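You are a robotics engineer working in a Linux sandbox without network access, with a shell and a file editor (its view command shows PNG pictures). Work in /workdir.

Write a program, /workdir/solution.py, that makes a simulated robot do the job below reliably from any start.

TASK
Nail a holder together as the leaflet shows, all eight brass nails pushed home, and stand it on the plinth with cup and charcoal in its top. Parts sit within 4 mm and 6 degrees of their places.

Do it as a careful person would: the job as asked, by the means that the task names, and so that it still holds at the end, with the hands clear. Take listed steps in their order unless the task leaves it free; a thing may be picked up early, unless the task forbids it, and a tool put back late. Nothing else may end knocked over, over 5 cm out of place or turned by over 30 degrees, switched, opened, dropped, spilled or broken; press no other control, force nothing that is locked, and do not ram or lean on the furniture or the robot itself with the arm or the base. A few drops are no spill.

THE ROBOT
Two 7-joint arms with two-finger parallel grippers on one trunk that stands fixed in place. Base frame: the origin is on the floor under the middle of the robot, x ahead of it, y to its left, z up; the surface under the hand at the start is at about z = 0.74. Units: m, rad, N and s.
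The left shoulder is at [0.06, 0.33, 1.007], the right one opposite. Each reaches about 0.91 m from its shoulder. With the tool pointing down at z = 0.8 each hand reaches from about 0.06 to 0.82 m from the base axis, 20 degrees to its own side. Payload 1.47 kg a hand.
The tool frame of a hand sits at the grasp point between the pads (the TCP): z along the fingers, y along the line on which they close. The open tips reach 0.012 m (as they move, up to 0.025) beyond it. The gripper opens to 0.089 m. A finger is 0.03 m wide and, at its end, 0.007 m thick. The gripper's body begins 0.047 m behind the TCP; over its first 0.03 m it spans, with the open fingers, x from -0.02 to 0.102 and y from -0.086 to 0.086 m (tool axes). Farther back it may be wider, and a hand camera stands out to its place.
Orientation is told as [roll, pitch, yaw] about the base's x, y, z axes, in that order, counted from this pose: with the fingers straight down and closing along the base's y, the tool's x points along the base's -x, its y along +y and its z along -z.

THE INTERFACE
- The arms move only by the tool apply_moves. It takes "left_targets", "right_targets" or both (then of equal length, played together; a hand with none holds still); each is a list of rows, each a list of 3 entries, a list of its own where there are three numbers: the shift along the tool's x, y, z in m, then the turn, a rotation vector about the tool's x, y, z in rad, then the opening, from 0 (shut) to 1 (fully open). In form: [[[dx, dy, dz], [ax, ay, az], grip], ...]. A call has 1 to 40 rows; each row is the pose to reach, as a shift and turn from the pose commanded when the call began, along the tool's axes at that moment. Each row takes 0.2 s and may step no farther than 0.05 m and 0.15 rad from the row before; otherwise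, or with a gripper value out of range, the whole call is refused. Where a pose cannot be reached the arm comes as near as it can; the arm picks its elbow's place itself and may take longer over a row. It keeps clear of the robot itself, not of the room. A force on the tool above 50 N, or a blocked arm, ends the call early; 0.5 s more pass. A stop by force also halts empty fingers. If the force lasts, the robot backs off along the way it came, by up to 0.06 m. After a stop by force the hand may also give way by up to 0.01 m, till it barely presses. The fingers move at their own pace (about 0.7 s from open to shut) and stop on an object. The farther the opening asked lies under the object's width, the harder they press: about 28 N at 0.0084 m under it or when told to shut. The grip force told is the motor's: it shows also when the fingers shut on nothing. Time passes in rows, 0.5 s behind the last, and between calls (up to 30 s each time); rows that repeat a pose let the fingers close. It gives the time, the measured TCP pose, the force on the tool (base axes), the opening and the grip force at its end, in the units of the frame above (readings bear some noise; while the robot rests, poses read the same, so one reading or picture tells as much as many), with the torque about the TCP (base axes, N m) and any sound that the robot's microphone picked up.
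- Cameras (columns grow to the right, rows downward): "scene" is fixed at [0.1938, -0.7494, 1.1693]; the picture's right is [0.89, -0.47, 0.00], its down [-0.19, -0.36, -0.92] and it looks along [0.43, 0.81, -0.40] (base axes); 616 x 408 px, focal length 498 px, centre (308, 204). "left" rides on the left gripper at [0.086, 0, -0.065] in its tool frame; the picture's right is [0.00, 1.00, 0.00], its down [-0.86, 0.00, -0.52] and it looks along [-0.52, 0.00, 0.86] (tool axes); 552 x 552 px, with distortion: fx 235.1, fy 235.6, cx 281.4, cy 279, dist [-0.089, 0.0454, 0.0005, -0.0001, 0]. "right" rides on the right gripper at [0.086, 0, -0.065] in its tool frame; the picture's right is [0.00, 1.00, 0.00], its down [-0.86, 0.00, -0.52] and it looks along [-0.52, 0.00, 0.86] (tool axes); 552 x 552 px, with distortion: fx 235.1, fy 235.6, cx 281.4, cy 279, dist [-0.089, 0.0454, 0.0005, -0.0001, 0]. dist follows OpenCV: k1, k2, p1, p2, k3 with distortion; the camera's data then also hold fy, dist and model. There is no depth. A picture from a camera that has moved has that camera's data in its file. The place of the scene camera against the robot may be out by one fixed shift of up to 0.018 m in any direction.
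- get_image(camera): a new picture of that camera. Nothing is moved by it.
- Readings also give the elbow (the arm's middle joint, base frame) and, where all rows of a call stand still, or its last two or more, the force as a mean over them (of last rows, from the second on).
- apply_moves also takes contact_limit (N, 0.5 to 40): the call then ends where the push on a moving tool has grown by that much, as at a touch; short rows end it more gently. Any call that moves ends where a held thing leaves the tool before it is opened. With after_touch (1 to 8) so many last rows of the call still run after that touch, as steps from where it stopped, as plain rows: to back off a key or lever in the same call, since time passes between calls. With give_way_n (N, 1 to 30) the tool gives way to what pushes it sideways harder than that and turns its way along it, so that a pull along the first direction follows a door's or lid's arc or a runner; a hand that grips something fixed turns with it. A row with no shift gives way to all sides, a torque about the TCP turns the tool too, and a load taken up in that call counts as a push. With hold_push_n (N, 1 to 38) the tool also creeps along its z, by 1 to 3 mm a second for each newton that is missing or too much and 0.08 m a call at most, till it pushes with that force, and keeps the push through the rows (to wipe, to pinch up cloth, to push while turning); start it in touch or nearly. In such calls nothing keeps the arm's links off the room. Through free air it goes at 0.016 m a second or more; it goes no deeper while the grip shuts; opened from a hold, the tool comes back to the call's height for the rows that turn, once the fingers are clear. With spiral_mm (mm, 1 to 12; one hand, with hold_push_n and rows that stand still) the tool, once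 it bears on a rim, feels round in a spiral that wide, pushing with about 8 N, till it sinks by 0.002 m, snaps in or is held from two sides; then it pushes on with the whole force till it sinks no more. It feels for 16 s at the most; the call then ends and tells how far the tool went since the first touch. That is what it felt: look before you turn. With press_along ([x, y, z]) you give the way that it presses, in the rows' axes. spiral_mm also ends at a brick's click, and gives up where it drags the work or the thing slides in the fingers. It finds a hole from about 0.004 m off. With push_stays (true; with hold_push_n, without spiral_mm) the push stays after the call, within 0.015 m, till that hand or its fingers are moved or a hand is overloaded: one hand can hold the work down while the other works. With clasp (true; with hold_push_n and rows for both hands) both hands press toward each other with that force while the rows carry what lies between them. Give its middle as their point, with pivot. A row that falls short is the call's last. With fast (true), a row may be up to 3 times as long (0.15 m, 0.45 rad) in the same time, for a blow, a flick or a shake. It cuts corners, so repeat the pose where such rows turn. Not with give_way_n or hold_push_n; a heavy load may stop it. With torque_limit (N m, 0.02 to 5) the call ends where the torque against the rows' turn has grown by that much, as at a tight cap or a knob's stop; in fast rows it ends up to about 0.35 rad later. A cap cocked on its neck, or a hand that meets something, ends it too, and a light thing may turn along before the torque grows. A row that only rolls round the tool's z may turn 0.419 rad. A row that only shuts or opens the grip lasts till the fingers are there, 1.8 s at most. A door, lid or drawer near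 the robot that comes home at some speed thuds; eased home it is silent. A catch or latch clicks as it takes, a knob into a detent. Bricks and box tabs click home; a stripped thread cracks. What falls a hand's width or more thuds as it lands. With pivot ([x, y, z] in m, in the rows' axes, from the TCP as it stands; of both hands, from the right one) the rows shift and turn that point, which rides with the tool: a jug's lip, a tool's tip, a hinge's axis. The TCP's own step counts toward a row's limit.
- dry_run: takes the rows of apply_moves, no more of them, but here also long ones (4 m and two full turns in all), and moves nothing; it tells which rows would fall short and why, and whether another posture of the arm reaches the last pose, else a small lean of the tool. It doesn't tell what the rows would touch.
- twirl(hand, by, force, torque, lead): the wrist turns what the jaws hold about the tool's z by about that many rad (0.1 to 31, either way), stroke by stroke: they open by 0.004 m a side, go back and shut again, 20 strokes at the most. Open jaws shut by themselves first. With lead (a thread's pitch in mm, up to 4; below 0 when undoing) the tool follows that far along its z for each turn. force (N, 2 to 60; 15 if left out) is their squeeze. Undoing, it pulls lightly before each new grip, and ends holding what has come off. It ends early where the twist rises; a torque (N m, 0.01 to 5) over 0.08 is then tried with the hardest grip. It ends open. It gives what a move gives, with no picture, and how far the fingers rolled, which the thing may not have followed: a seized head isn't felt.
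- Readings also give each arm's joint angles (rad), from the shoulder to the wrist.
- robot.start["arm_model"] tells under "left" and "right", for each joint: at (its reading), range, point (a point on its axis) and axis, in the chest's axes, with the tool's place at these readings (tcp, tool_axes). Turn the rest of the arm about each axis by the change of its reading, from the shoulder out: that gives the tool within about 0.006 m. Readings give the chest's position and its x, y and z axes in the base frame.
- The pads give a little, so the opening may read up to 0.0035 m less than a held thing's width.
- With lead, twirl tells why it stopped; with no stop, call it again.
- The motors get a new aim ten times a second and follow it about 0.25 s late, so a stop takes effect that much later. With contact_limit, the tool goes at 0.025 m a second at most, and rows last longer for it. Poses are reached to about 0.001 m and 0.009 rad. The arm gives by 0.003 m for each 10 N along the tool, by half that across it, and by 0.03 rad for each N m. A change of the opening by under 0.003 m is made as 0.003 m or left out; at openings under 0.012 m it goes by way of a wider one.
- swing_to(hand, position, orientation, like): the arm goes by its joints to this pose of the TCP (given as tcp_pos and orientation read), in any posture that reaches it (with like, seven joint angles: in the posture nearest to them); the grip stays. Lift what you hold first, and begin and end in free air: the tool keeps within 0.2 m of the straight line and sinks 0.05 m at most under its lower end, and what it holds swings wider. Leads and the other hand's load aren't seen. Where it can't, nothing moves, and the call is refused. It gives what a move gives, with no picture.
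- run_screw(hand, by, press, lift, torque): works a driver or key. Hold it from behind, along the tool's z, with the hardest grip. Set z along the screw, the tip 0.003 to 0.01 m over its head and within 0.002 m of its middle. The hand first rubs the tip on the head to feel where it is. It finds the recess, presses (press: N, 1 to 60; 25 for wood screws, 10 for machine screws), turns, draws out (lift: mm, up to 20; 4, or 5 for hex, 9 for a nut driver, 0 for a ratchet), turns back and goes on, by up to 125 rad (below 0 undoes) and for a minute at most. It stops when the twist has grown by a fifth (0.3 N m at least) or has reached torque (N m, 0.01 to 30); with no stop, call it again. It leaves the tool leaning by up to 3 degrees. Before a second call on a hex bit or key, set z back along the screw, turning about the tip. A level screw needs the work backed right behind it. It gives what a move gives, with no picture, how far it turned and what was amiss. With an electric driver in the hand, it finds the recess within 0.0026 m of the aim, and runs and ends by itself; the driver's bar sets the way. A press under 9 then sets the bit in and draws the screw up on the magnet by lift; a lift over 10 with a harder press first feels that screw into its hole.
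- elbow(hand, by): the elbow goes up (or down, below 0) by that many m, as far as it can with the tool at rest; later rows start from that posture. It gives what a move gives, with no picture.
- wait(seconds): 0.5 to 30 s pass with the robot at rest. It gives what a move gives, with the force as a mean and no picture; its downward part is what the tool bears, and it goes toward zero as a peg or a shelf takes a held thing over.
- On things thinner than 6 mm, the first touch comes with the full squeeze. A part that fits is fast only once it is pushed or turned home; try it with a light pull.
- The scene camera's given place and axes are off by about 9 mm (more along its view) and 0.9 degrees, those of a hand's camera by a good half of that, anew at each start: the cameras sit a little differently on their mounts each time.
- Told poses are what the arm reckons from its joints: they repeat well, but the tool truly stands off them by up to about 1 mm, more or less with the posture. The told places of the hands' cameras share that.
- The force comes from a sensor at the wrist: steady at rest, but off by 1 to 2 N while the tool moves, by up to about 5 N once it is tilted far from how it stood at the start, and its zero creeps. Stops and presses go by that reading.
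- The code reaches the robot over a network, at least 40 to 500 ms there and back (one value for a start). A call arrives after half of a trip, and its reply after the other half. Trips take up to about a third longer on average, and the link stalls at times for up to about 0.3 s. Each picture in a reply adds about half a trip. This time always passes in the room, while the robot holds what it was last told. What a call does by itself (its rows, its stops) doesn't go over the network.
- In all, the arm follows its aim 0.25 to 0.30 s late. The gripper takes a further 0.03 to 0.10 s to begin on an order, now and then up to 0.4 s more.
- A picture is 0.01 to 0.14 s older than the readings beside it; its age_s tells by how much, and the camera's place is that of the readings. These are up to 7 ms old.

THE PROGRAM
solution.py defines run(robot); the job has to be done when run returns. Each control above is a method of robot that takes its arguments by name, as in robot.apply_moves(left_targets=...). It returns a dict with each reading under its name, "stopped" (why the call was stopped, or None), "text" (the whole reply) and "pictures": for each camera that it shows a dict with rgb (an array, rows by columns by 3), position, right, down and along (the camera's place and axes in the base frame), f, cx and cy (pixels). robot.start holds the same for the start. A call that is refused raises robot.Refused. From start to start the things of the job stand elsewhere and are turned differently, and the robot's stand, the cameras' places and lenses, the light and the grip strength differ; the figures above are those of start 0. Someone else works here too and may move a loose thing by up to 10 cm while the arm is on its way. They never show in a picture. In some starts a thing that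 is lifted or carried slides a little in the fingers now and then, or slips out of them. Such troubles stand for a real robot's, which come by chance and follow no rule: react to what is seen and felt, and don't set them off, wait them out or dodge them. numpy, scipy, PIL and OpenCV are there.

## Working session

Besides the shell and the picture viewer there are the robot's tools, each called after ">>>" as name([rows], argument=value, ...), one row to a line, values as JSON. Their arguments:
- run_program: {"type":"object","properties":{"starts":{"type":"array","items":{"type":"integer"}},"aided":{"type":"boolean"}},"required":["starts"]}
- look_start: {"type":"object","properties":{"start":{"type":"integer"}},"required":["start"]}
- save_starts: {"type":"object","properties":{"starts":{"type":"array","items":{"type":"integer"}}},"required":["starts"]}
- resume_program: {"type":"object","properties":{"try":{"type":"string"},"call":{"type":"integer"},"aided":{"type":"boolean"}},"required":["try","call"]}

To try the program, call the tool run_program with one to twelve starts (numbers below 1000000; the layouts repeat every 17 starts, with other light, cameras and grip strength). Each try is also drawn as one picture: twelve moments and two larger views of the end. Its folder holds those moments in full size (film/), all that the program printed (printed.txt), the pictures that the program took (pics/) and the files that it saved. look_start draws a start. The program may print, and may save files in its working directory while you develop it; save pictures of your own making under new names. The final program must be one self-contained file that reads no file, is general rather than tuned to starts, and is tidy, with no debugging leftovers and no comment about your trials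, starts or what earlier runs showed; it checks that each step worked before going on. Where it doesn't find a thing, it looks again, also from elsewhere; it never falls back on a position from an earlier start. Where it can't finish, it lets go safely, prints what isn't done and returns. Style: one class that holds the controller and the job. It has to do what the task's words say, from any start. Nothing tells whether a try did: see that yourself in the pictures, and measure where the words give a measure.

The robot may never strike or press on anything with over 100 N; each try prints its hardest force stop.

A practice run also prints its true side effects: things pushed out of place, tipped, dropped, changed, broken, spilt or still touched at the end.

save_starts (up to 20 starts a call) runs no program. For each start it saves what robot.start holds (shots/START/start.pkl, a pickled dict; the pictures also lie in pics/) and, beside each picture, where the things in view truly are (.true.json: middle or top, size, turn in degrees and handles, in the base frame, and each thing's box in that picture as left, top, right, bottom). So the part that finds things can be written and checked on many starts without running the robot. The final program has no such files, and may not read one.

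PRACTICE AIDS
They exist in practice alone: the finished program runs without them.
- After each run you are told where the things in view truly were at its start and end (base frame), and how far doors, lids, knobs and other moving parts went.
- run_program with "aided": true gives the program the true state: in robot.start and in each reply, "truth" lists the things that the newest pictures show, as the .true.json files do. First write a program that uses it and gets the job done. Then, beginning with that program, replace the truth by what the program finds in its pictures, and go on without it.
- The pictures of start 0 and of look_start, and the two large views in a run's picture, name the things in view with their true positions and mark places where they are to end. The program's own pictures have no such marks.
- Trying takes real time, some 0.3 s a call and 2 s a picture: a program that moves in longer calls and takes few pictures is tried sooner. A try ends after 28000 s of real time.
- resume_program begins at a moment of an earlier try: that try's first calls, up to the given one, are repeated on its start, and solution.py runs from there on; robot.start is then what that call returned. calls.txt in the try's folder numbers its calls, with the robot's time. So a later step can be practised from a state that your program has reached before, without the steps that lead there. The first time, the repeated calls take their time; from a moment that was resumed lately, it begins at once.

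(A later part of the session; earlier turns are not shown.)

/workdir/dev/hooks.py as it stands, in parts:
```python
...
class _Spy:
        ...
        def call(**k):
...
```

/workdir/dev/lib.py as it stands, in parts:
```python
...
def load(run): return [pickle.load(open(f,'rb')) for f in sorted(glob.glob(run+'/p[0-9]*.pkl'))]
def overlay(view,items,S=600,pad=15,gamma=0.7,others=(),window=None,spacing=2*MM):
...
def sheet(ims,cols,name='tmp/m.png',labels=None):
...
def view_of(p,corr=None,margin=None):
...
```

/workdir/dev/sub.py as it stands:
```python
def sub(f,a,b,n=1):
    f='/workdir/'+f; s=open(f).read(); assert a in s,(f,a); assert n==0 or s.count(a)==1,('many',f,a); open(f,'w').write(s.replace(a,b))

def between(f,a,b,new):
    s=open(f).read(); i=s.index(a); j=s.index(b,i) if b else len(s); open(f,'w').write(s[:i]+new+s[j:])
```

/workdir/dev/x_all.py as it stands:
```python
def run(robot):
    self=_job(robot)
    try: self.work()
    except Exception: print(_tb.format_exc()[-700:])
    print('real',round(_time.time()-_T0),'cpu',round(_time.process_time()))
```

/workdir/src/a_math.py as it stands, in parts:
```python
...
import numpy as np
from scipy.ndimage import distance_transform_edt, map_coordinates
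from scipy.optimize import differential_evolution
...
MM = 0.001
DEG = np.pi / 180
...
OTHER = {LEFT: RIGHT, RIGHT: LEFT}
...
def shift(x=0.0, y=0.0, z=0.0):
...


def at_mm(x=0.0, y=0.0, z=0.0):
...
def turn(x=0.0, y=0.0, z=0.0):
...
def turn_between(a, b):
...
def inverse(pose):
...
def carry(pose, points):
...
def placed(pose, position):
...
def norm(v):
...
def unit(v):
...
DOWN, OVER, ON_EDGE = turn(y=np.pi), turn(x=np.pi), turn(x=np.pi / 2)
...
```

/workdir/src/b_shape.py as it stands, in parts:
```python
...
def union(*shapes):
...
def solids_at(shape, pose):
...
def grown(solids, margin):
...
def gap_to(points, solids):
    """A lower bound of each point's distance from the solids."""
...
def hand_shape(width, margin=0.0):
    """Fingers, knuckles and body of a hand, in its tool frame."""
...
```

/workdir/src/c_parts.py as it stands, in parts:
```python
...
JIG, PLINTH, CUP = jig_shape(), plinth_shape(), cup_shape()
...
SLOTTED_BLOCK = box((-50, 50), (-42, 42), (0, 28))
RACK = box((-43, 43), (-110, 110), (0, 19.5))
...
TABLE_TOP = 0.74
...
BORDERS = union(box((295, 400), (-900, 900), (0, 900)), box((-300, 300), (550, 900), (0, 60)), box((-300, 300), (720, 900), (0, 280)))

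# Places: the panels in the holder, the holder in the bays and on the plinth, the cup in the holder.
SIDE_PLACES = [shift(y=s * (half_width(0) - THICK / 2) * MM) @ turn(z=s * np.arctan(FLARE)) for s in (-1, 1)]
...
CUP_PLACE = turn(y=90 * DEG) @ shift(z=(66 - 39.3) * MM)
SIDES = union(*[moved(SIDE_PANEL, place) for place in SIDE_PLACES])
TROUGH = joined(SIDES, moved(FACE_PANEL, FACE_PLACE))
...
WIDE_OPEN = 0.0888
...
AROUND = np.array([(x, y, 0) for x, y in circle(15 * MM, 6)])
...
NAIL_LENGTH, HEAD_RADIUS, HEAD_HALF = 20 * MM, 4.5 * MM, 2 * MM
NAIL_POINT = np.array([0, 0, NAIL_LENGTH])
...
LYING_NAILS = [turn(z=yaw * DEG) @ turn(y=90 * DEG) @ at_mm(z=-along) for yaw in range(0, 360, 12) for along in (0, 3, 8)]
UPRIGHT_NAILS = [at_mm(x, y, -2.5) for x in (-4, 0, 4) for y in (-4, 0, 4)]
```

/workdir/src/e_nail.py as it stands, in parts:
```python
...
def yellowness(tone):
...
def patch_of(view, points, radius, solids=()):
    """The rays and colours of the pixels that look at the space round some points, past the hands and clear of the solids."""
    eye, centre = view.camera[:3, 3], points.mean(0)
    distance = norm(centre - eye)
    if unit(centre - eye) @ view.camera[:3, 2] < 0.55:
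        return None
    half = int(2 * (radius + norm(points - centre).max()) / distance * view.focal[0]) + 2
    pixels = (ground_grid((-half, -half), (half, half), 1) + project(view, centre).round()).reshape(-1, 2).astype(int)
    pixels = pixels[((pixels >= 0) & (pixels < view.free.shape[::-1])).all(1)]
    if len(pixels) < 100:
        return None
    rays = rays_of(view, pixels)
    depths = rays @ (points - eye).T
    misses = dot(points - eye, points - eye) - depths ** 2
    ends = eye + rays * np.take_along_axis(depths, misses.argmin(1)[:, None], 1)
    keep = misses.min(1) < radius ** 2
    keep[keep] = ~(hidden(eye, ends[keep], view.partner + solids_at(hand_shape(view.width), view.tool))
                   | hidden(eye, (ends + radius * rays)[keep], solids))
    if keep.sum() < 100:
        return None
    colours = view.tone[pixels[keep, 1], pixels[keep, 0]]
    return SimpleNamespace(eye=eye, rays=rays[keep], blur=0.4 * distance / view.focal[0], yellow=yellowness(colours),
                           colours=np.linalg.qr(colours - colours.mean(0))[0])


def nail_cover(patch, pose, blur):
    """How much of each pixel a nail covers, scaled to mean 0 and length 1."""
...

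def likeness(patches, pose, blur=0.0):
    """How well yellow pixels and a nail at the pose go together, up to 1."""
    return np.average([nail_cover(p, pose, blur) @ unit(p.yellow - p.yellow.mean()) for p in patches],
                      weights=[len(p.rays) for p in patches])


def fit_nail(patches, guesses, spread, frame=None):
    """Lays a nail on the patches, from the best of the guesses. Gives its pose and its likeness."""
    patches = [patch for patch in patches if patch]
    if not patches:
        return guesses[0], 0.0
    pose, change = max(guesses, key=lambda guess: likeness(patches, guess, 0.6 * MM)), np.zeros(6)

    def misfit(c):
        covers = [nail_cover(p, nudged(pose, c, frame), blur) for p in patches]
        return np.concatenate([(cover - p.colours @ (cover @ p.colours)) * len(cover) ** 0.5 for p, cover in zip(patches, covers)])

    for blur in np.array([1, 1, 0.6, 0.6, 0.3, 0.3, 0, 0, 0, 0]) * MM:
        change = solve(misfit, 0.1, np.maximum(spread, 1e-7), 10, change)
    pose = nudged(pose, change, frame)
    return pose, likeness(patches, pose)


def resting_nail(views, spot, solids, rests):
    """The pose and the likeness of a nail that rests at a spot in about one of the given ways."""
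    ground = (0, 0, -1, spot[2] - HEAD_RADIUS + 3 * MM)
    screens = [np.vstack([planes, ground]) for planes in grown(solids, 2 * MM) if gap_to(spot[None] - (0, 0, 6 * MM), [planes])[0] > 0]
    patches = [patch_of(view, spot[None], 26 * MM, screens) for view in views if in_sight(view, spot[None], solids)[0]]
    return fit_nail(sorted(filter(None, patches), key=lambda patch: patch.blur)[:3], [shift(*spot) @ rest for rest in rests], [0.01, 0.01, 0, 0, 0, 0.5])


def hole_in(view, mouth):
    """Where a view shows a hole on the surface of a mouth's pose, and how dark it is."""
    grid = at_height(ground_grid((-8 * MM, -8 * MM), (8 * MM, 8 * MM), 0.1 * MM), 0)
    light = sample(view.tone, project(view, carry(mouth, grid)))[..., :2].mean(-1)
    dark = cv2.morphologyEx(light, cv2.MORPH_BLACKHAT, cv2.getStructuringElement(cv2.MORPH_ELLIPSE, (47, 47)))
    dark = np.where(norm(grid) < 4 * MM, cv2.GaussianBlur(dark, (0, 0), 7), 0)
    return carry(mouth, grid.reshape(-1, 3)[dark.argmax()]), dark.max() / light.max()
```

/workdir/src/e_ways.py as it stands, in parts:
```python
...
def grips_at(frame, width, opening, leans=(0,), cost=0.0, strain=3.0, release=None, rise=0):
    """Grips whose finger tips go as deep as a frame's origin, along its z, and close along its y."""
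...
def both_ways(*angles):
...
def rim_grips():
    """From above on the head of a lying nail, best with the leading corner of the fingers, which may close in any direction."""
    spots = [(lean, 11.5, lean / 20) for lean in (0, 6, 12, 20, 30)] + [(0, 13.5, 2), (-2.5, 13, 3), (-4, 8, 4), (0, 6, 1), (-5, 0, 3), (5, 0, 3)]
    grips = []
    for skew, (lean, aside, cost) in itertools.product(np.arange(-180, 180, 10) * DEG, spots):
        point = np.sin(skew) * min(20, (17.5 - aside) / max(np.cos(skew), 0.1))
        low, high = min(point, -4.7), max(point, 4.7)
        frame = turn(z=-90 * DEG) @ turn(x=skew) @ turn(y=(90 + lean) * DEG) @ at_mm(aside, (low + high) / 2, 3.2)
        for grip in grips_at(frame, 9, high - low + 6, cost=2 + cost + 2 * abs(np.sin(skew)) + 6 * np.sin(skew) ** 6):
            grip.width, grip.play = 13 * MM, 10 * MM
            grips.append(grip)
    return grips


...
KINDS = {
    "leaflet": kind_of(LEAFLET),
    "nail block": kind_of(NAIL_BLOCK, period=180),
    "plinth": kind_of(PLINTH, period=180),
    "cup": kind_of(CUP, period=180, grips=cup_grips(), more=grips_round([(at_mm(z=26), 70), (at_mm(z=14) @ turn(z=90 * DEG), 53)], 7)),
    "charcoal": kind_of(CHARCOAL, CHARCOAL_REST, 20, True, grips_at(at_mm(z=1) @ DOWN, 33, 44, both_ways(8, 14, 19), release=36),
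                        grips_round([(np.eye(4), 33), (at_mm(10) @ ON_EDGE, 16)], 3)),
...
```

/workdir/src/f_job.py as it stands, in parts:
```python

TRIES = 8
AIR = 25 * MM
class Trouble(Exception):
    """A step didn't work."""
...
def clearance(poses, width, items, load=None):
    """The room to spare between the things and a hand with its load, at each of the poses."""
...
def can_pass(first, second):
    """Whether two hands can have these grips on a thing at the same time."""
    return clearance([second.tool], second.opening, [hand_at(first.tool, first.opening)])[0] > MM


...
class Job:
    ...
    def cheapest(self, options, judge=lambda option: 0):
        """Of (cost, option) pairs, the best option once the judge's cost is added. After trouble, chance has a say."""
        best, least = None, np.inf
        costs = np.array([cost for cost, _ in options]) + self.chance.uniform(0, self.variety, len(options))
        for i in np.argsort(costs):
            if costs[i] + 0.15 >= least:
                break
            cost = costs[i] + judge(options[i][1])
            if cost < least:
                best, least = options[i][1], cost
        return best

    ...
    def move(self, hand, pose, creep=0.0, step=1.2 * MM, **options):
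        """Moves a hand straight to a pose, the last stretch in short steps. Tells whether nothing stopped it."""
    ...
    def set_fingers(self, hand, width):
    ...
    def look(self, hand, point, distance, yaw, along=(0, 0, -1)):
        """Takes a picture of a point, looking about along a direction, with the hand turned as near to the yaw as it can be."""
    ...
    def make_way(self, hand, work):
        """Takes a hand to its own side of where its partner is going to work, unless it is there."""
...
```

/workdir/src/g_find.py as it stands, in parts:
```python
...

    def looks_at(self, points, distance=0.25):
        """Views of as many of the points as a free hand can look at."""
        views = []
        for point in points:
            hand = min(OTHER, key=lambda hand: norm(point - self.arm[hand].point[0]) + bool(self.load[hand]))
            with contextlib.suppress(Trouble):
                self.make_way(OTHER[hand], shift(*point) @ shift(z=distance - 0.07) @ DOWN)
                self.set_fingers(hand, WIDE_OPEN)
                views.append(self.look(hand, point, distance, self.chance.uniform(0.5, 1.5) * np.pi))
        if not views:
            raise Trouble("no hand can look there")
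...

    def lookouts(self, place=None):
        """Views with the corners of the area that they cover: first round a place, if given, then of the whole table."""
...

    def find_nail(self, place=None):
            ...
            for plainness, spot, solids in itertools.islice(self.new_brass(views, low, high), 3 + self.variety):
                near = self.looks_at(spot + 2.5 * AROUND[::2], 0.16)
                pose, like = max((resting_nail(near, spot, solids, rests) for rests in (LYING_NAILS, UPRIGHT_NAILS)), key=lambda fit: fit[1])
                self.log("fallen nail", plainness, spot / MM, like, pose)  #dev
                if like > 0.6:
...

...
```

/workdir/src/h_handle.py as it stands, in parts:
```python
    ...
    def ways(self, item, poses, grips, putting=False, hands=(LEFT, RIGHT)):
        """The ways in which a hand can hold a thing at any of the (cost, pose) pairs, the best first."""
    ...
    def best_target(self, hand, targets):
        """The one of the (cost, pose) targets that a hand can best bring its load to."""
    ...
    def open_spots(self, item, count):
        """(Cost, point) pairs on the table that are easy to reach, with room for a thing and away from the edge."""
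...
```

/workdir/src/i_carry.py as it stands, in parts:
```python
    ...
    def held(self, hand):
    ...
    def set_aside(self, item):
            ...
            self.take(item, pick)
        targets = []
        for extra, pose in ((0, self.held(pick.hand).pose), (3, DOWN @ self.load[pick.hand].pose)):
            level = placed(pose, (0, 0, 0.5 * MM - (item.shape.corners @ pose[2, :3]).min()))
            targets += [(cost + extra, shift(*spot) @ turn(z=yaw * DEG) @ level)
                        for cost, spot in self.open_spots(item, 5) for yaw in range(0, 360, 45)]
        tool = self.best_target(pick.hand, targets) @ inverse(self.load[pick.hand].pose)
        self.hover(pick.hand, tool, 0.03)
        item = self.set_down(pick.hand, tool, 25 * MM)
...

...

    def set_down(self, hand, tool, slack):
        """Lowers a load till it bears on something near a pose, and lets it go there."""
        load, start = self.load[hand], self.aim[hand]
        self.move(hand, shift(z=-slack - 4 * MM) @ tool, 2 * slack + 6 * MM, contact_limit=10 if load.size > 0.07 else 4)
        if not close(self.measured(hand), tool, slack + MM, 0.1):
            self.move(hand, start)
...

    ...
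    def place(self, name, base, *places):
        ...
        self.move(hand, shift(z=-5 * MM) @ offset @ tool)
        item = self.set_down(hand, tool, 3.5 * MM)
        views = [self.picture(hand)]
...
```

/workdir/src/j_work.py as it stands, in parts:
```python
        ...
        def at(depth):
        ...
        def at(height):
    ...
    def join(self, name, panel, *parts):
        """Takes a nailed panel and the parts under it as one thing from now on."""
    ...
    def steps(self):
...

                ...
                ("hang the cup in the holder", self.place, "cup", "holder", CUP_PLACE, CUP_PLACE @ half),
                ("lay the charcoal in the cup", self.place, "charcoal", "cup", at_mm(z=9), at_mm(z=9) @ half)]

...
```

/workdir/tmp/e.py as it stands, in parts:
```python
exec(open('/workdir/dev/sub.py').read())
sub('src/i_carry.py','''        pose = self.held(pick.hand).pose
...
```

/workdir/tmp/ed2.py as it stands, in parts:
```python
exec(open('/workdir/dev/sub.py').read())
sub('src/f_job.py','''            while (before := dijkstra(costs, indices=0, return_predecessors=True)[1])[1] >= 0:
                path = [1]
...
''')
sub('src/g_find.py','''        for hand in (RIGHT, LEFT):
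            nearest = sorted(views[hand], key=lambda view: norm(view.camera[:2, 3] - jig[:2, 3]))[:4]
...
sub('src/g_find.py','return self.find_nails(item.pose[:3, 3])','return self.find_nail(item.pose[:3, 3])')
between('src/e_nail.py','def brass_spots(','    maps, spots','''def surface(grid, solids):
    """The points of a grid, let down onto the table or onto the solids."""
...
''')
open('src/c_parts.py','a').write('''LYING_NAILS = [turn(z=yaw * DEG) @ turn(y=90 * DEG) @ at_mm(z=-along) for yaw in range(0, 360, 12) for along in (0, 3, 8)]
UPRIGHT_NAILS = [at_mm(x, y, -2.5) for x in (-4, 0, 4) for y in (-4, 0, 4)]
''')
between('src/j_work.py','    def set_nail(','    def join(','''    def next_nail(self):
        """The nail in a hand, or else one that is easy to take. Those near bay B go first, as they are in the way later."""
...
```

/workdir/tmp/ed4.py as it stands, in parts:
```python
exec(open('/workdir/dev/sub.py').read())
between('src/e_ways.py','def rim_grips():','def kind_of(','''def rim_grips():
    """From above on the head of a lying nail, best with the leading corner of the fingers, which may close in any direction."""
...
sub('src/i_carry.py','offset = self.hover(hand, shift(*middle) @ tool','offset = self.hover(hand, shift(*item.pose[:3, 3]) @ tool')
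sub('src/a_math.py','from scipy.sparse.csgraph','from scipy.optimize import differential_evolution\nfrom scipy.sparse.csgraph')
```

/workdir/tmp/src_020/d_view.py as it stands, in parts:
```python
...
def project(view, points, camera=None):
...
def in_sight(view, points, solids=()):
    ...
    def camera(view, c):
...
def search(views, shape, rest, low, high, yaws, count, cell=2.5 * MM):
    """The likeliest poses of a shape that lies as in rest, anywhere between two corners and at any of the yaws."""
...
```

```bash
cd /workdir && python3 - <<'E'
exec(open('/workdir/dev/sub.py').read())
between('src/e_nail.py','def likeness(','def fit_nail(','''def likeness(patches, pose, blur=0.0):
    """How well a nail at the pose goes with pixels that are yellow and of a colour of their own, up to 1."""
    def match(patch):
        cover = nail_cover(patch, pose, blur)
        return np.sqrt(max(cover @ unit(patch.yellow - patch.yellow.mean()), 0) * norm(cover @ patch.colours))

    return np.average([match(patch) for patch in patches], weights=[len(patch.rays) for patch in patches])


''')
between('src/e_nail.py','def resting_nail(','def hole_in(','''def patches_at(views, spot, solids):
    """The three sharpest patches round a spot, without the things that stand up beside it."""
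    ground = (0, 0, -1, spot[2] - HEAD_RADIUS + 3 * MM)
    screens = [np.vstack([planes, ground]) for planes in grown(solids, 2 * MM) if gap_to(spot[None] - (0, 0, 6 * MM), [planes])[0] > 0]
    patches = [patch_of(view, spot[None], 26 * MM, screens) for view in views if in_sight(view, spot[None], solids)[0]]
    return sorted(filter(None, patches), key=lambda patch: patch.blur)[:3]


def resting_nail(views, spot, solids, rests):
    """The pose and the likeness of a nail that rests at a spot in about one of the given ways."""
    return fit_nail(patches_at(views, spot, solids), [shift(*spot) @ rest for rest in rests], [0.01, 0.01, 0, 0, 0, 0.5])


def fallen_nail(views, spot, solids, chance):
    """The same for a nail that may also stand on its head or lean on something."""
    patches = patches_at(views, spot, [])
    fits = [resting_nail(views, spot, solids, rests) for rests in (LYING_NAILS, UPRIGHT_NAILS)]
    starts = [[pose] for pose, _ in fits] + [
        [shift(*chance.normal(spot, 3 * MM)) @ turn_between([0, 0, 1], unit(chance.normal(size=3))) @ at_mm(z=-chance.uniform(0, 8))
         for _ in range(150)] for _ in range(6)]
    leaning, like = max((fit_nail(patches, guesses, [0.01] * 3 + [0.7] * 3) for guesses in starts), key=lambda fit: fit[1])
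    return fits + [(leaning, like)]


''')
E
cat > dev/t_lean.py <<'E'
exec(open('/workdir/dev/lib.py').read())
import re
SH={'jig':JIG,'borders':BORDERS,'rack':RACK,'slotted block':SLOTTED_BLOCK}
for run in sys.argv[1:]:
    run,_,sel=run.partition(':'); pics=[]; k=0
    for l in open('/workdir/runs/%s/log.txt'%run):
        m=re.search(r'\. pic (\d+)',l)
        if m: pics.append(int(m[1]))
        m=re.match(r'#(\d+) \d+s fallen nail (\S+) \[(.*?)\]',l)
        if not m: continue
        k+=1
        if sel and k%2!=int(sel): continue
        spot=np.array(m[3].split(),float)*MM
        P=[pickle.load(open('/workdir/runs/%s/p%03d.pkl'%(run,i),'rb')) for i in pics[-3:]]; V=[view_of(p) for p in P]
        sol=sum((solids_at(SH.get(n) or KINDS[n.rstrip(' 0123456789')].shape,p) for n,p in P[0]['things'].items() if n!='table' and not re.search('nail \d',n)),[])
        t=time.time(); F=fallen_nail(V,spot,sol,np.random.default_rng(0))
        T=[t for p in P for t in p['truth'] or [] if 'dome' in t['name'] and norm(t['centre']-spot)<.025][:1]
        d=lambda p:'%s %.0f/%.0f'%((carry(p,[0,0,.0088])/MM).round(),np.arcsin(p[2,2])/DEG,np.arctan2(p[1,2],p[0,2])/DEG)
        print(run[4:],m[1],' '.join('%.2f'%f[1] for f in F),d(F[2][0]),[(t['centre'],t['tilt']-90,t['yaw']) for t in T],'%.0fs'%(time.time()-t))
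E
grep -lE "s fallen nail 0" runs/*/log.txt; dev/T dev/t_lean.py 024_start18:0 -- 024_start18:1
```

```text
runs/023_start18/log.txt
runs/023_start24/log.txt
runs/023_start27/log.txt
runs/024_start18/log.txt
runs/024_start27/log.txt
runs/024_start30/log.txt
/workdir/dev/t_lean.py:15: SyntaxWarning: invalid escape sequence '\d'
  sol=sum((solids_at(SH.get(n) or KINDS[n.rstrip(' 0123456789')].shape,p) for n,p in P[0]['things'].items() if n!='table' and not re.search('nail \d',n)),[])
start18 281 0.95 0.80 0.96 [369.  89. 745.] -8/-138 [([0.369, 0.089, 0.744], 0, -47.0)] 13s
start18 519 0.72 0.76 0.73 [502.  18. 747.] -80/164 [([0.501, 0.016, 0.749], -57, 63.0)] 9s
start18 614 0.22 0.19 0.22 [496.  23. 753.] -0/-37 [([0.501, 0.016, 0.749], -57, 62.0)] 11s
start18 630 0.35 0.20 0.36 [663.  23. 757.] -22/-12 [] 11s
start18 707 0.63 0.69 0.53 [497.  23. 748.] -52/123 [([0.497, 0.017, 0.749], -57, 54.0)] 10s
start18 729 0.28 0.22 0.25 [484.  31. 755.] -25/-127 [([0.497, 0.017, 0.749], -57, 54.0)] 9s
start18 792 0.65 0.73 0.69 [497.  20. 748.] -69/156 [([0.497, 0.017, 0.749], -57, 54.0)] 11s
start18 830 0.56 0.62 0.64 [498.  19. 746.] -80/-168 [([0.497, 0.017, 0.749], -57, 54.0)] 7s
start18 849 0.33 0.31 0.37 [432. -59. 766.] 29/-100 [] 19s
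start18 954 0.61 0.69 0.67 [500.  20. 761.] 85/93 [([0.497, 0.017, 0.749], -57, 54.0)] 12s
start18 974 0.30 0.27 0.28 [662.  22. 753.] 17/-168 [] 10s
start18 1031 0.80 0.79 0.74 [499.  17. 747.] -75/-111 [([0.497, 0.017, 0.749], -57, 54.0)] 12s
start18 1066 0.82 0.77 0.58 [498.  18. 746.] -76/-145 [([0.497, 0.017, 0.749], -57, 54.0)] 13s
start18 1123 0.62 0.73 0.60 [497.  23. 747.] -58/125 [([0.497, 0.018, 0.749], -57, 59.0)] 10s
/workdir/dev/t_lean.py:15: SyntaxWarning: invalid escape sequence '\d'
  sol=sum((solids_at(SH.get(n) or KINDS[n.rstrip(' 0123456789')].shape,p) for n,p in P[0]['things'].items() if n!='table' and not re.search('nail \d',n)),[])
start18 229 0.90 0.78 0.61 [602. -15. 742.] -17/161 [([0.603, -0.014, 0.743], -13, -122.0)] 13s
start18 413 0.87 0.83 0.62 [602. -15. 742.] -18/160 [([0.603, -0.014, 0.743], -13, -122.0)] 10s
start18 604 0.58 0.63 0.71 [501.  18. 747.] -77/-179 [([0.501, 0.016, 0.749], -57, 62.0)] 14s
start18 621 0.19 0.20 0.28 [594.  88. 841.] -36/-134 [] 14s
start18 675 0.65 0.73 0.48 [502.  19. 746.] -78/-179 [([0.501, 0.016, 0.749], -57, 62.0)] 11s
start18 718 0.54 0.61 0.74 [498.  18. 748.] -79/-160 [([0.497, 0.017, 0.749], -57, 54.0)] 12s
start18 744 0.37 0.35 0.28 [662.  24. 747.] -19/-174 [] 9s
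start18 820 0.50 0.52 0.51 [498.  19. 747.] -80/177 [([0.497, 0.017, 0.749], -57, 54.0)] 11s
start18 842 0.20 0.18 0.26 [497.  19. 753.] -0/-22 [([0.497, 0.017, 0.749], -57, 54.0)] 13s
start18 857 0.71 0.58 0.41 [565. -41. 759.] 23/-94 [] 13s
start18 962 0.15 0.12 0.32 [597.  93. 841.] -59/-43 [] 13s
start18 1021 0.61 0.71 0.71 [498.  18. 747.] -78/-145 [([0.497, 0.017, 0.749], -57, 54.0)] 12s
start18 1056 0.61 0.72 0.70 [499.  19. 761.] 85/172 [([0.497, 0.017, 0.749], -57, 54.0)] 12s
start18 1096 0.65 0.73 0.71 [498.  20. 747.] -80/176 [([0.497, 0.018, 0.749], -57, 59.0)] 13s
start18 1152 0.67 0.75 0.71 [499.  20. 761.] 87/104 [([0.497, 0.018, 0.749], -57, 59.0)] 13s
```

```bash
cd /workdir && cat > dev/spot.py <<'E'
exec(open('/workdir/dev/lib.py').read())
import re
# spot.py run call... : the three close views of each spot
run=sys.argv[1]; pics=[]; ims=[]; lab=[]
for l in open('/workdir/runs/%s/log.txt'%run):
    m=re.search(r'\. pic (\d+)',l)
    if m: pics.append(int(m[1]))
    m=re.match(r'#(\d+) \d+s fallen nail (\S+) \[(.*?)\]',l)
    if not m or m[1] not in sys.argv[2:]: continue
    spot=np.array(m[3].split(),float)*MM
    for i in pics[-3:]:
        v=view_of(pickle.load(open('/workdir/runs/%s/p%03d.pkl'%(run,i),'rb')))
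        ims.append(overlay(v,[],250,window=[*project(v,spot),.03/norm(spot-v.camera[:3,3])*v.focal[0]])); lab.append('%s:%d %s'%(m[1],i,((v.camera[:3,3]-spot)*100).round()))
sheet(ims,6,labels=lab)
E
python3 dev/spot.py 024_start18 229 604 675 718 857 1031
```

```text
(no output)
```

View /workdir/tmp/m.png

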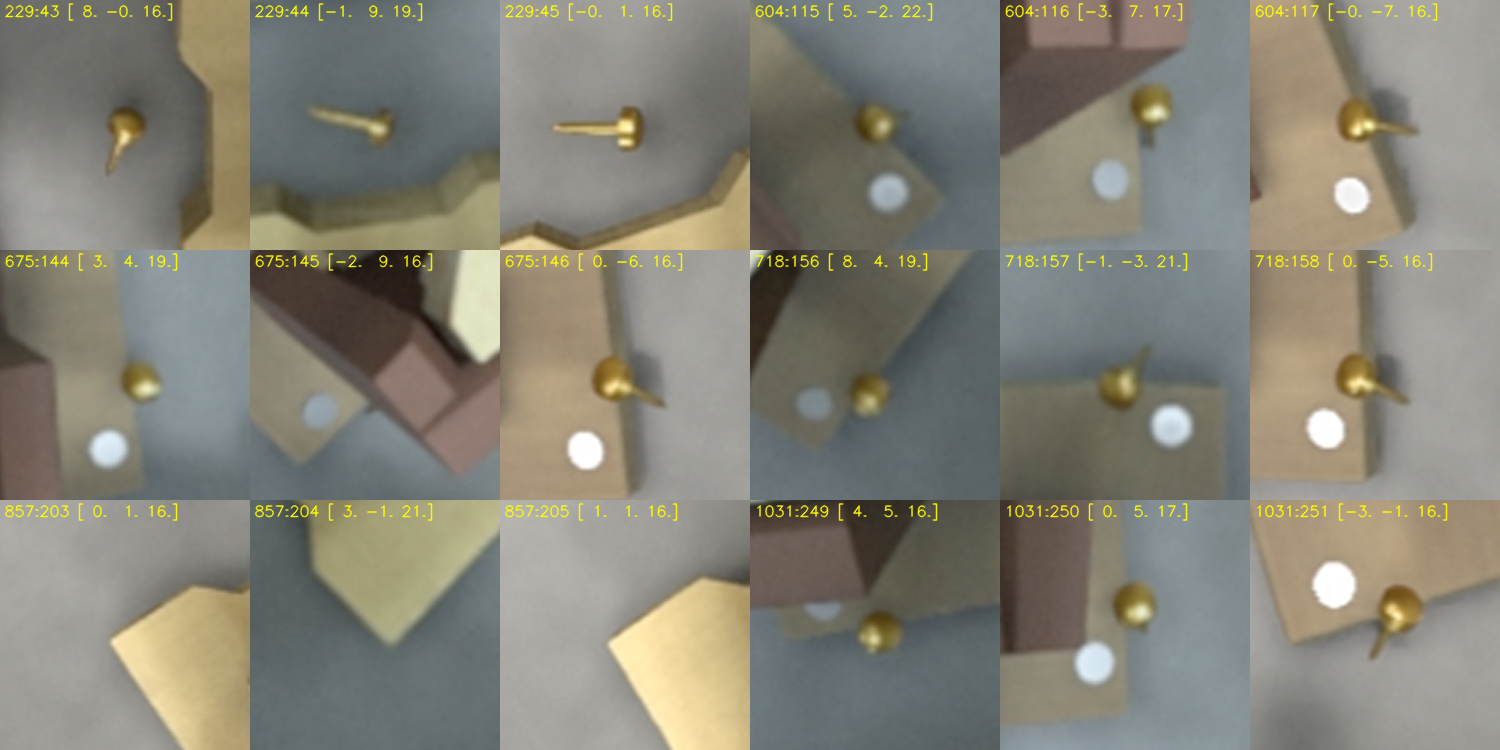

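```bash
cd /workdir && python3 - <<'E'
exec(open('/workdir/dev/sub.py').read())
between('src/e_nail.py','def fallen_nail(','def hole_in(','''def small_and_yellow(view):
    """A view in which only what is small and yellow stands out."""
    yellow = cv2.morphologyEx(yellowness(view.tone), cv2.MORPH_TOPHAT, cv2.getStructuringElement(cv2.MORPH_ELLIPSE, (19, 19)))
    return SimpleNamespace(**{**vars(view), "tone": 0.7 - yellow[..., None] * (0, 0, 1)})


def fallen_nail(views, spot, solids, chance):
    """The same for a nail that may also stand on its head or lean on something."""
    views = [small_and_yellow(view) for view in views]
    patches = patches_at(views, spot + (0, 0, 6 * MM), solids)
    fits = [resting_nail(views, spot, solids, rests) for rests in (LYING_NAILS, UPRIGHT_NAILS)]
    starts = [[pose] for pose, _ in fits] + [
        [shift(*chance.normal(spot, 4 * MM)) @ turn_between([0, 0, 1], unit(chance.normal(size=3))) @ at_mm(z=-chance.uniform(0, 8))
         for _ in range(150)] for _ in range(3)]
    pose, like = max((fit_nail(patches, guesses, [0.01] * 3 + [0.7] * 3) for guesses in starts), key=lambda fit: fit[1])
    guesses = [placed(turn_between([0, 0, 1], unit(chance.normal(size=3))), pose[:3, 3]) for _ in range(400)]
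    return fits + [fit_nail(patches, guesses + [pose], [0.01] * 3 + [0.7] * 3), (pose, like)]


''')
sub('src/e_nail.py','''colours=np.linalg.qr(colours - colours.mean(0))[0])''','''colours=orth(colours - colours.mean(0), 1e-4))''')
sub('src/a_math.py','''from scipy.ndimage''','''from scipy.linalg import orth
from scipy.ndimage''')
E
sed -i "s/'nail \\\\d'/r'nail \\\\d'/" dev/t_lean.py; dev/T dev/t_lean.py 024_start18:0 -- 024_start18:1
```

```text
start18 281 0.95 0.80 0.96 0.96 [369.  89. 744.] -8/-138 [([0.369, 0.089, 0.744], 0, -47.0)] 13s
start18 519 0.65 0.68 0.91 0.92 [500.  21. 759.] 43/133 [([0.501, 0.016, 0.749], -57, 63.0)] 5s
start18 614 0.30 0.33 0.38 0.37 [487.  22. 749.] -36/-22 [([0.501, 0.016, 0.749], -57, 62.0)] 11s
start18 630 0.47 0.40 0.55 0.52 [662.  22. 748.] -9/-167 [] 7s
start18 707 0.70 0.72 0.81 0.81 [498.  17. 748.] -65/-132 [([0.497, 0.017, 0.749], -57, 54.0)] 6s
start18 729 0.46 0.43 0.61 0.55 [493.  21. 753.] -17/170 [([0.497, 0.017, 0.749], -57, 54.0)] 7s
start18 792 0.63 0.79 0.80 0.80 [502.  19. 763.] 76/-6 [([0.497, 0.017, 0.749], -57, 54.0)] 12s
start18 830 0.56 0.58 0.71 0.71 [498.  18. 748.] -70/-141 [([0.497, 0.017, 0.749], -57, 54.0)] 8s
start18 849 0.47 0.47 0.49 0.49 [425. -49. 753.] 74/-46 [] 18s
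start18 954 0.74 0.79 0.81 0.81 [499.  20. 748.] -82/123 [([0.497, 0.017, 0.749], -57, 54.0)] 13s
start18 974 0.54 0.58 0.69 0.68 [663.  23. 744.] -27/-165 [] 6s
start18 1031 0.78 0.78 0.91 0.91 [498.  25. 753.] -7/105 [([0.497, 0.017, 0.749], -57, 54.0)] 7s
start18 1066 0.79 0.76 0.95 0.95 [497.  17. 748.] -62/-131 [([0.497, 0.017, 0.749], -57, 54.0)] 5s
start18 1123 0.77 0.78 0.79 0.78 [495.  19. 764.] 44/-175 [([0.497, 0.018, 0.749], -57, 59.0)] 8s
start18 229 0.93 0.81 0.96 0.96 [603. -15. 742.] -24/163 [([0.603, -0.014, 0.743], -13, -122.0)] 12s
start18 413 0.89 0.86 0.95 0.95 [602. -15. 742.] -21/160 [([0.603, -0.014, 0.743], -13, -122.0)] 9s
start18 604 0.60 0.57 0.78 0.78 [501.  16. 749.] -64/-142 [([0.501, 0.016, 0.749], -57, 62.0)] 7s
start18 621 0.12 0.08 0.38 0.33 [594.  92. 850.] 47/-156 [] 11s
start18 675 0.73 0.76 0.81 0.81 [501.  16. 749.] -64/-141 [([0.501, 0.016, 0.749], -57, 62.0)] 6s
start18 718 0.52 0.57 0.80 0.80 [498.  17. 749.] -64/-132 [([0.497, 0.017, 0.749], -57, 54.0)] 10s
start18 744 0.70 0.69 0.83 0.80 [665.  -2. 805.] 45/-133 [] 2s
start18 820 0.60 0.58 0.67 0.65 [493.  21. 753.] -17/167 [([0.497, 0.017, 0.749], -57, 54.0)] 7s
start18 842 0.32 0.32 0.41 0.37 [490.  22. 751.] -1/-15 [([0.497, 0.017, 0.749], -57, 54.0)] 11s
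start18 857 0.54 0.53 0.64 0.64 [563. -39. 747.] 5/-76 [] 10s
start18 962 0.21 0.20 0.40 0.40 [606.  92. 842.] 34/-25 [] 12s
start18 1021 0.72 0.78 0.78 0.78 [500.  19. 762.] 88/-80 [([0.497, 0.017, 0.749], -57, 54.0)] 12s
start18 1056 0.69 0.78 0.80 0.80 [498.  17. 747.] -70/-135 [([0.497, 0.017, 0.749], -57, 54.0)] 12s
start18 1096 0.76 0.81 0.82 0.82 [498.  20. 748.] -81/-175 [([0.497, 0.018, 0.749], -57, 59.0)] 9s
start18 1152 0.71 0.77 0.79 0.79 [498.  18. 747.] -69/-140 [([0.497, 0.018, 0.749], -57, 59.0)] 12s
```

```bash
cd /workdir && python3 - <<'E'
exec(open('/workdir/dev/sub.py').read())
between('src/e_nail.py','def fallen_nail(','def hole_in(','''def fallen_nail(views, spot, solids, chance):
    """The same for a nail that may also stand on its head or lean on something. What is pale counts for less."""
    def any_way(position, count):
        return [placed(turn_between([0, 0, 1], direction), position) for direction in unit(chance.normal(size=(count, 3)))]

    views, free = [small_and_yellow(view) for view in views], [0.01] * 3 + [0.7] * 3
    patches = patches_at(views, spot + (0, 0, 6 * MM), solids)
    fits = [resting_nail(views, spot, solids, rests) for rests in (LYING_NAILS, UPRIGHT_NAILS)]
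    starts = [[pose] for pose, _ in fits] + [[any_way(position, 1)[0] for position in chance.normal(spot, 5 * MM, (400, 3))]]
    first, _ = max((fit_nail(patches, guesses, free) for guesses in starts), key=lambda fit: fit[1])
    for guesses in ([first], any_way(first[:3, 3], 400)):
        pose, like = fit_nail(patches, guesses, free)
        shank = carry(pose, np.linspace(0.4 * NAIL_POINT, NAIL_POINT, 5))
        fits.append((pose, (like - 0.07) * (abs(min(gap_to(shank, solids).min(), shank[:, 2].min() - TABLE_TOP)) < 5 * MM)))
    pose, like = max(fits, key=lambda fit: fit[1])
    yellow = max([patch.yellow[np.argsort(nail_cover(patch, pose, 0))[-60:]].mean() for patch in patches], default=0)
    return fits, yellow


''')
s=open('dev/t_lean.py').read()
s=s.replace("F=fallen_nail","F,Y=fallen_nail").replace("d(F[2][0])","'Y%.2f'%Y,d(max(F,key=lambda f:f[1])[0])")
open('dev/t_lean.py','w').write(s)
E
dev/T dev/t_lean.py 024_start18:0 024_start27 023_start27 -- 024_start18:1 024_start30 023_start24 023_start18 | sed 's/start//; s/0\.//g'
```

```text
18 281 95 80 89 89 Y23 [369.  89. 745.] -0/-137 [([369, 089, 744], 0, -47.0)] 10s
18 519 65 68 00 00 Y14 [50  19. 751.] 90/-173 [([501, 016, 749], -57, 63.0)] 4s
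18 614 30 33 23 27 Y10 [483.  24. 763.] 90/16 [([501, 016, 749], -57, 62.0)] 7s
18 630 47 40 45 48 Y10 [662.  22. 748.] -8/-167 [] 8s
18 707 70 72 00 74 Y24 [498.  17. 748.] -66/-133 [([497, 017, 749], -57, 54.0)] 5s
18 729 46 43 42 43 Y09 [49  24. 756.] -0/-19 [([497, 017, 749], -57, 54.0)] 8s
18 792 63 79 75 76 Y24 [50  19. 763.] 90/1 [([497, 017, 749], -57, 54.0)] 9s
18 830 56 58 57 57 Y20 [498.  21. 751.] 90/-16 [([497, 017, 749], -57, 54.0)] 7s
18 849 47 47 42 42 Y03 [424. -48. 764.] 90/15 [] 13s
18 954 74 79 00 00 Y19 [50  19. 763.] 90/70 [([497, 017, 749], -57, 54.0)] 13s
18 974 54 58 62 62 Y10 [663.  24. 743.] -32/-163 [] 8s
18 1031 78 78 84 84 Y18 [498.  25. 752.] -18/104 [([497, 017, 749], -57, 54.0)] 7s
18 1066 79 76 73 73 Y18 [503.  2 745.] 0/28 [([497, 017, 749], -57, 54.0)] 5s
18 1123 77 78 00 00 Y20 [499.  2 763.] 90/-63 [([497, 018, 749], -57, 59.0)] 8s
27 466 46 55 51 52 Y12 [52 -87. 836.] 90/13 [([523, -082, 838], -66, -68.0)] 6s
27 472 31 29 00 00 Y04 [572. -49. 846.] 0/14 [] 10s
27 480 75 73 73 73 Y10 [487. 167. 756.] -0/18 [] 12s
27 488 72 67 72 72 Y10 [ 487. -126.  753.] 24/-15 [] 9s
27 496 63 81 00 00 Y25 [392.  3 751.] 90/20 [([393, 03, 751], 90, 22.0)] 12s
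27 209 39 37 34 00 Y14 [592.  9 843.] 0/-156 [] 9s
27 217 70 85 00 00 Y28 [412.  19. 751.] 90/32 [([412, 019, 751], 90, -71.0)] 10s
18 229 93 81 89 89 Y26 [602. -15. 744.] -0/160 [([603, -014, 743], -13, -122.0)] 12s
18 413 89 86 88 88 Y28 [602. -15. 744.] -0/165 [([603, -014, 743], -13, -122.0)] 9s
18 604 60 57 67 71 Y23 [501.  16. 749.] -65/-143 [([501, 016, 749], -57, 62.0)] 8s
18 621 12 08 24 29 Y06 [596.  99. 839.] -49/107 [] 12s
18 675 73 76 65 74 Y20 [503.  23. 751.] 90/-98 [([501, 016, 749], -57, 62.0)] 7s
18 718 52 57 00 00 Y18 [50  22. 751.] 90/-127 [([497, 017, 749], -57, 54.0)] 11s
18 744 70 69 00 00 Y10 [668.  25. 757.] -0/66 [] 2s
18 820 60 58 60 59 Y14 [493.  22. 756.] -0/157 [([497, 017, 749], -57, 54.0)] 7s
18 842 32 32 32 32 Y09 [491.  23. 755.] 1/-13 [([497, 017, 749], -57, 54.0)] 8s
18 857 54 53 57 57 Y05 [563. -39. 745.] -0/-79 [] 10s
18 962 21 20 36 35 Y10 [596.  98. 837.] -48/160 [] 11s
18 1021 72 78 00 73 Y22 [50  19. 763.] 90/-89 [([497, 017, 749], -57, 54.0)] 13s
18 1056 69 78 73 73 Y20 [50  19. 763.] 90/86 [([497, 017, 749], -57, 54.0)] 12s
18 1096 76 81 00 00 Y23 [50  2 763.] 90/-8 [([497, 018, 749], -57, 59.0)] 9s
18 1152 71 77 00 00 Y22 [50  2 763.] 90/115 [([497, 018, 749], -57, 59.0)] 7s
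30 500 95 76 89 89 Y27 [ 455. -21  745.] 0/165 [([455, -209, 744], 0, -105.0)] 16s
24 205 75 96 00 00 Y28 [ 523. -189.  751.] 90/-28 [([522, -189, 751], 90, -26.0)] 12s
18 205 77 96 00 00 Y28 [414. 102. 751.] 90/32 [([414, 103, 751], 90, 69.0)] 11s
```

```bash
cd /workdir && python3 - <<'E'
exec(open('/workdir/dev/sub.py').read())
sub('src/e_nail.py','''    return fits, yellow
''','''    return pose, like * min(yellow / 0.2, 1)
''')
sub('src/e_nail.py','''    """The three sharpest patches round''','''    """The sharpest patches round''')
sub('src/e_nail.py','''key=lambda patch: patch.blur)[:3]''','''key=lambda patch: patch.blur)[:4]''')
between('src/g_find.py','    def looks_at(','    def lookouts(','''    def looks_at(self, points, distance=0.25, yaws=()):
        """Views of as many of the points as a free hand can look at."""
        views = []
        for point, yaw in zip(points, [*yaws, *self.chance.uniform(0.5, 1.5, len(points)) * np.pi]):
            hand = min(OTHER, key=lambda hand: norm(point - self.arm[hand].point[0]) + bool(self.load[hand]))
            with contextlib.suppress(NoWay):
                self.make_way(OTHER[hand], shift(*point) @ shift(z=distance - 0.07) @ DOWN)
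                self.set_fingers(hand, WIDE_OPEN)
                views.append(self.look(hand, point, distance, yaw))
        if not views:
            raise Trouble("no hand can look there")
        return views

''')
sub('src/g_find.py','''                near = self.looks_at(spot + 2.5 * AROUND[::2], 0.16)
                pose, like = max((resting_nail(near, spot, solids, rests) for rests in (LYING_NAILS, UPRIGHT_NAILS)), key=lambda fit: fit[1])
''','''                yaws = (np.arange(4) + self.chance.uniform()) * np.pi / 2
                near = self.looks_at([spot - 0.045 * turn(z=yaw)[:3, 0] for yaw in yaws], 0.15, yaws)
                pose, like = fallen_nail(near, spot, solids, self.chance)
''')
sub('src/e_ways.py','''        point = np.sin(skew) * min(20, (17.5 - aside) / max(np.cos(skew), 0.1))
''','''        slant = abs(np.sin(skew))
        aside = min(aside, 13.5 - 7 * slant)
        point = np.sin(skew) * min(20, (17.5 - aside) / max(np.cos(skew), 0.1))
''')
sub('src/e_ways.py','''cost=2 + cost + 2 * abs(np.sin(skew)) + 6 * np.sin(skew) ** 6):
            grip.width, grip.play = 13 * MM, 10 * MM
''','''cost=2 + cost + 4 * slant + 8 * slant ** 4):
            grip.width, grip.play = np.array((9.5, 2.5) if slant < 0.6 else (13, 10)) * MM
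''')
sub('src/f_job.py','''    """Whether two hands can have these grips on a thing at the same time."""
    return clearance(''','''    """Whether the first grip is a sure one, and leaves room for another hand to have the second."""
    return first.play < 8 * MM and clearance(''')
sub('src/e_ways.py','''grips_at(at_mm(z=1) @ DOWN, 33, 44, both_ways(8, 14, 19), release=36),''','''grips_at(at_mm(z=2) @ DOWN, 33, 44, both_ways(8, 14, 19), release=36, rise=11),''')
sub('src/j_work.py','''at_mm(z=9), at_mm(z=9) @ half)]''','''CHARCOAL_PLACE, CHARCOAL_PLACE @ half)]''')
sub('src/c_parts.py','''SIDES = union(''','''CHARCOAL_PLACE = shift(z=12.5 * MM)
SIDES = union(''')
sub('src/c_parts.py','''the cup in the holder.''','''the cup in the holder, the charcoal in the cup.''')
E
grep -n "rise" src/*.py; grep STATE runs/024_start24/log.txt | sed -n 9,14p; grep STATE runs/024_start18/log.txt | sed -n 14,22p; cat tmp/tries.py
```

```text
src/e_ways.py:6:def grips_at(frame, width, opening, leans=(0,), cost=0.0, strain=3.0, release=None, rise=0):
src/e_ways.py:12:        grips.append(SimpleNamespace(tool=tool, width=width * MM, play=(0.6 + width / 16) * MM, rise=at_mm(z=rise),
src/e_ways.py:44:    return (grips_at(at_mm(z=33) @ DOWN, 71, 86, both_ways(8, 14, 20), 4, release=77, rise=9) +
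src/e_ways.py:116:    "charcoal": kind_of(CHARCOAL, CHARCOAL_REST, 20, True, grips_at(at_mm(z=2) @ DOWN, 33, 44, both_ways(8, 14, 19), release=36, rise=11),
src/h_handle.py:10:            rise, opening = (grip.rise, grip.release) if putting else (np.eye(4), grip.opening)
src/h_handle.py:11:            tools = np.array([rise @ pose @ grip.tool for _, pose in poses])
src/i_carry.py:206:        offset = self.hover(hand, load.grip.rise @ target @ inverse(load.pose), 0.02)
src/i_carry.py:213:        tool = load.grip.rise @ seen @ place @ inverse(load.pose)
#224 522s === STATE 224 after 
#259 603s === STATE 259 after turn it over into bay B
#276 638s === STATE 276 after lay keyhole panel 2 on
#334 765s === STATE 334 after push nail 1 home in keyhole panel 2
#379 867s === STATE 379 trouble
#435 986s === STATE 435 trouble
#380 791s === STATE 380 after lay keyhole panel 2 on
#386 810s === STATE 386 trouble
#451 943s === STATE 451 after push nail 1 home in keyhole panel 2
#474 996s === STATE 474 trouble
#488 1034s === STATE 488 trouble
#494 1058s === STATE 494 trouble
#568 1202s === STATE 568 after push nail 2 home in keyhole panel 2
#578 1222s === STATE 578 trouble
#796 1597s === STATE 796 trouble
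TRIES=5
```

```bash
cd /workdir && python3 - <<'E'
exec(open('/workdir/dev/sub.py').read())
sub('src/i_carry.py','''    def set_down(self, hand, tool, slack):
        """Lowers a load till it bears on something near a pose, and lets it go there."""
        load, start = self.load[hand], self.aim[hand]
        self.move(hand, shift(z=-slack - 4 * MM) @ tool, 2 * slack + 6 * MM, contact_limit=10 if load.size > 0.07 else 4)
''','''    def set_down(self, hand, tool, slack, bears=True):
        """Lowers a load to a pose or till it bears on something near it, and lets it go there."""
        load, start = self.load[hand], self.aim[hand]
        self.move(hand, shift(z=-(slack + 4 * MM) * bears) @ tool, 2 * slack + 6 * MM, contact_limit=10 if load.size > 0.07 else 4)
''')
sub('src/i_carry.py','''self.set_down(hand, tool, 3.5 * MM)''','''self.set_down(hand, tool, 3.5 * MM, not load.grip.rise[2, 3])''')
sub('src/i_carry.py','''        targets = []
        for extra, pose in ((0, self.held(pick.hand).pose), (3, DOWN @ self.load[pick.hand].pose)):
            level = placed(pose, (0, 0, 0.5 * MM - (item.shape.corners @ pose[2, :3]).min()))
            targets += [(cost + extra, shift(*spot) @ turn(z=yaw * DEG) @ level)
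                        for cost, spot in self.open_spots(item, 5) for yaw in range(0, 360, 45)]
        tool = self.best_target(pick.hand, targets) @ inverse(self.load[pick.hand].pose)
''','''        load, targets = self.load[pick.hand], []
        for extra, pose in ((0, self.held(pick.hand).pose), (3, DOWN @ load.pose)):
            foot, tips = (-(points @ pose[2, :3]).min() for points in (item.shape.corners, carry(load.grip.tool, hand_shape(load.width).corners)))
            targets += [(cost + extra + max(tips - foot, 0) / MM, shift(*spot) @ turn(z=yaw * DEG) @ placed(pose, (0, 0, max(foot, tips) + 0.5 * MM)))
                        for cost, spot in self.open_spots(item, 5) for yaw in range(0, 360, 45)]
        tool = self.best_target(pick.hand, targets) @ inverse(load.pose)
''')
sub('src/f_job.py','TRIES = 8','TRIES = 12')
sub('src/f_job.py','self.chance.uniform(0, self.variety, len(options))','self.chance.uniform(0, self.variety ** 0.75, len(options))')
E
dev/G 024_start24 432 9999 150 | tail -12; python3 dev/build.py dev/x_all.py tmp/tries.py runs/024_start30/state0635.pkl
```

```text
#432 982s pressed to -9.62 [-4.3 7 22.3] False
#435 986s TROUBLE a nail has left its hole 
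#436 989s fetch nail 6 right 3.5 g382 left 1.0 g28 right 0.0 g1
#442 1010s refit nail 6 0.93 <[343.4 44 743.8] [90 0 19.8]> by[-0.19 -0.80 -0.67] [0.00 0.05 0.32] True
#455 1042s refit nail 6 0.88 <[456.9 -201.2 876.8] [1.8 29.6 -168.5]> by[0.74 0.48 2.53] [-39.03 35.60 1.04] True
#458 1051s TROUBLE the left hand met something 
#461 1060s aside nail 6 right 0 382
#461 1060s TROUBLE there is no room to put the nail 6 
#461 1060s fetch nail 6 right 0.0 g382 left 1.0 g28 right 0.2 g1
#467 1081s refit nail 6 0.83 <[453.4 -190.4 869.7] [36.2 -6.5 133.8]> by[1.08 2.41 -1.87] [22.18 -4.62 1.81] True
#471 1089s TROUBLE the left hand missed the nail 6 
#471 1089s aside nail 6 right 0 382
built 2176
```

>>> resume_program(try="024_start30", call=635, aided=true)

```text
start 30: the program ran to its end; ended at 1381 s after 42 calls; force stops 0; side effects: hj cup on the floor; picture: runs/025_start30/film.png
truly, at the start (base frame, m): small plinth middle [0.615, -0.002, 0.76], turned -100.0 degrees; drilled side panel middle [0.464, 0.499, 0.78], turned -87.0 degrees; drilled side panel middle [0.416, 0.496, 0.78], turned -87.0 degrees; drilled keyhole panel middle [0.59, 0.445, 0.764], turned -178.0 degrees; drilled keyhole panel middle [0.586, 0.57, 0.764], turned -178.0 degrees; tin cup middle [0.614, -0.116, 0.76], turned -180.0 degrees; charcoal tablet middle [0.764, -0.184, 0.748], turned 31.0 degrees; brass dome nail middle [0.436, 0.034, 0.744], turned -126.0 degrees; brass dome nail middle [0.41, -0.071, 0.744], turned -61.0 degrees; brass dome nail middle [0.374, -0.158, 0.744], turned 139.0 degrees; nail block middle [0.462, -0.07, 0.746], turned -90.0 degrees; slotted block middle [0.44, 0.498, 0.754], turned -87.0 degrees; leaflet middle [0.79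, 0.203, 0.873], turned -89.0 degrees
truly, at the end (base frame, m): small plinth middle [0.615, -0.004, 0.76], turned -100.0 degrees; drilled side panel middle [0.654, -0.011, 0.835], turned 170.0 degrees; drilled side panel middle [0.579, 0.003, 0.835], turned -11.0 degrees; drilled keyhole panel middle [0.611, -0.036, 0.836], turned 80.0 degrees; drilled keyhole panel middle [0.622, 0.027, 0.836], turned -100.0 degrees; tin cup middle [-0.052, -0.915, 0.02], turned -147.0 degrees; charcoal tablet middle [0.626, 0.0, 0.789], turned 103.0 degrees; brass dome nail middle [0.655, 0.015, 0.785], turned 167.0 degrees; brass dome nail middle [0.588, 0.028, 0.785], turned 170.0 degrees; brass dome nail middle [0.581, 0.035, 0.885], turned 169.0 degrees; brass dome nail middle [0.664, 0.02, 0.885], turned 171.0 degrees; slotted block middle [0.44, 0.498, 0.754], turned -87.0 degrees; nail block middle [0.462, -0.07, 0.746], turned -90.0 degrees; panel rest middle [0.588, 0.505, 0.75], turned -88.0 degrees; leaflet middle [0.79, 0.203, 0.873], turned -89.0 degrees
T#655 the charcoal isn't where it was
T#675 there is no way to hold the charcoal
T#677 there is no way to hold the charcoal
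T#677 there is no way to hold the charcoal
T#677 there is no way to hold the charcoal
Stopped because there is no way to hold the charcoal. Not done: lay the charcoal in the cup
real 1380 cpu 71
```

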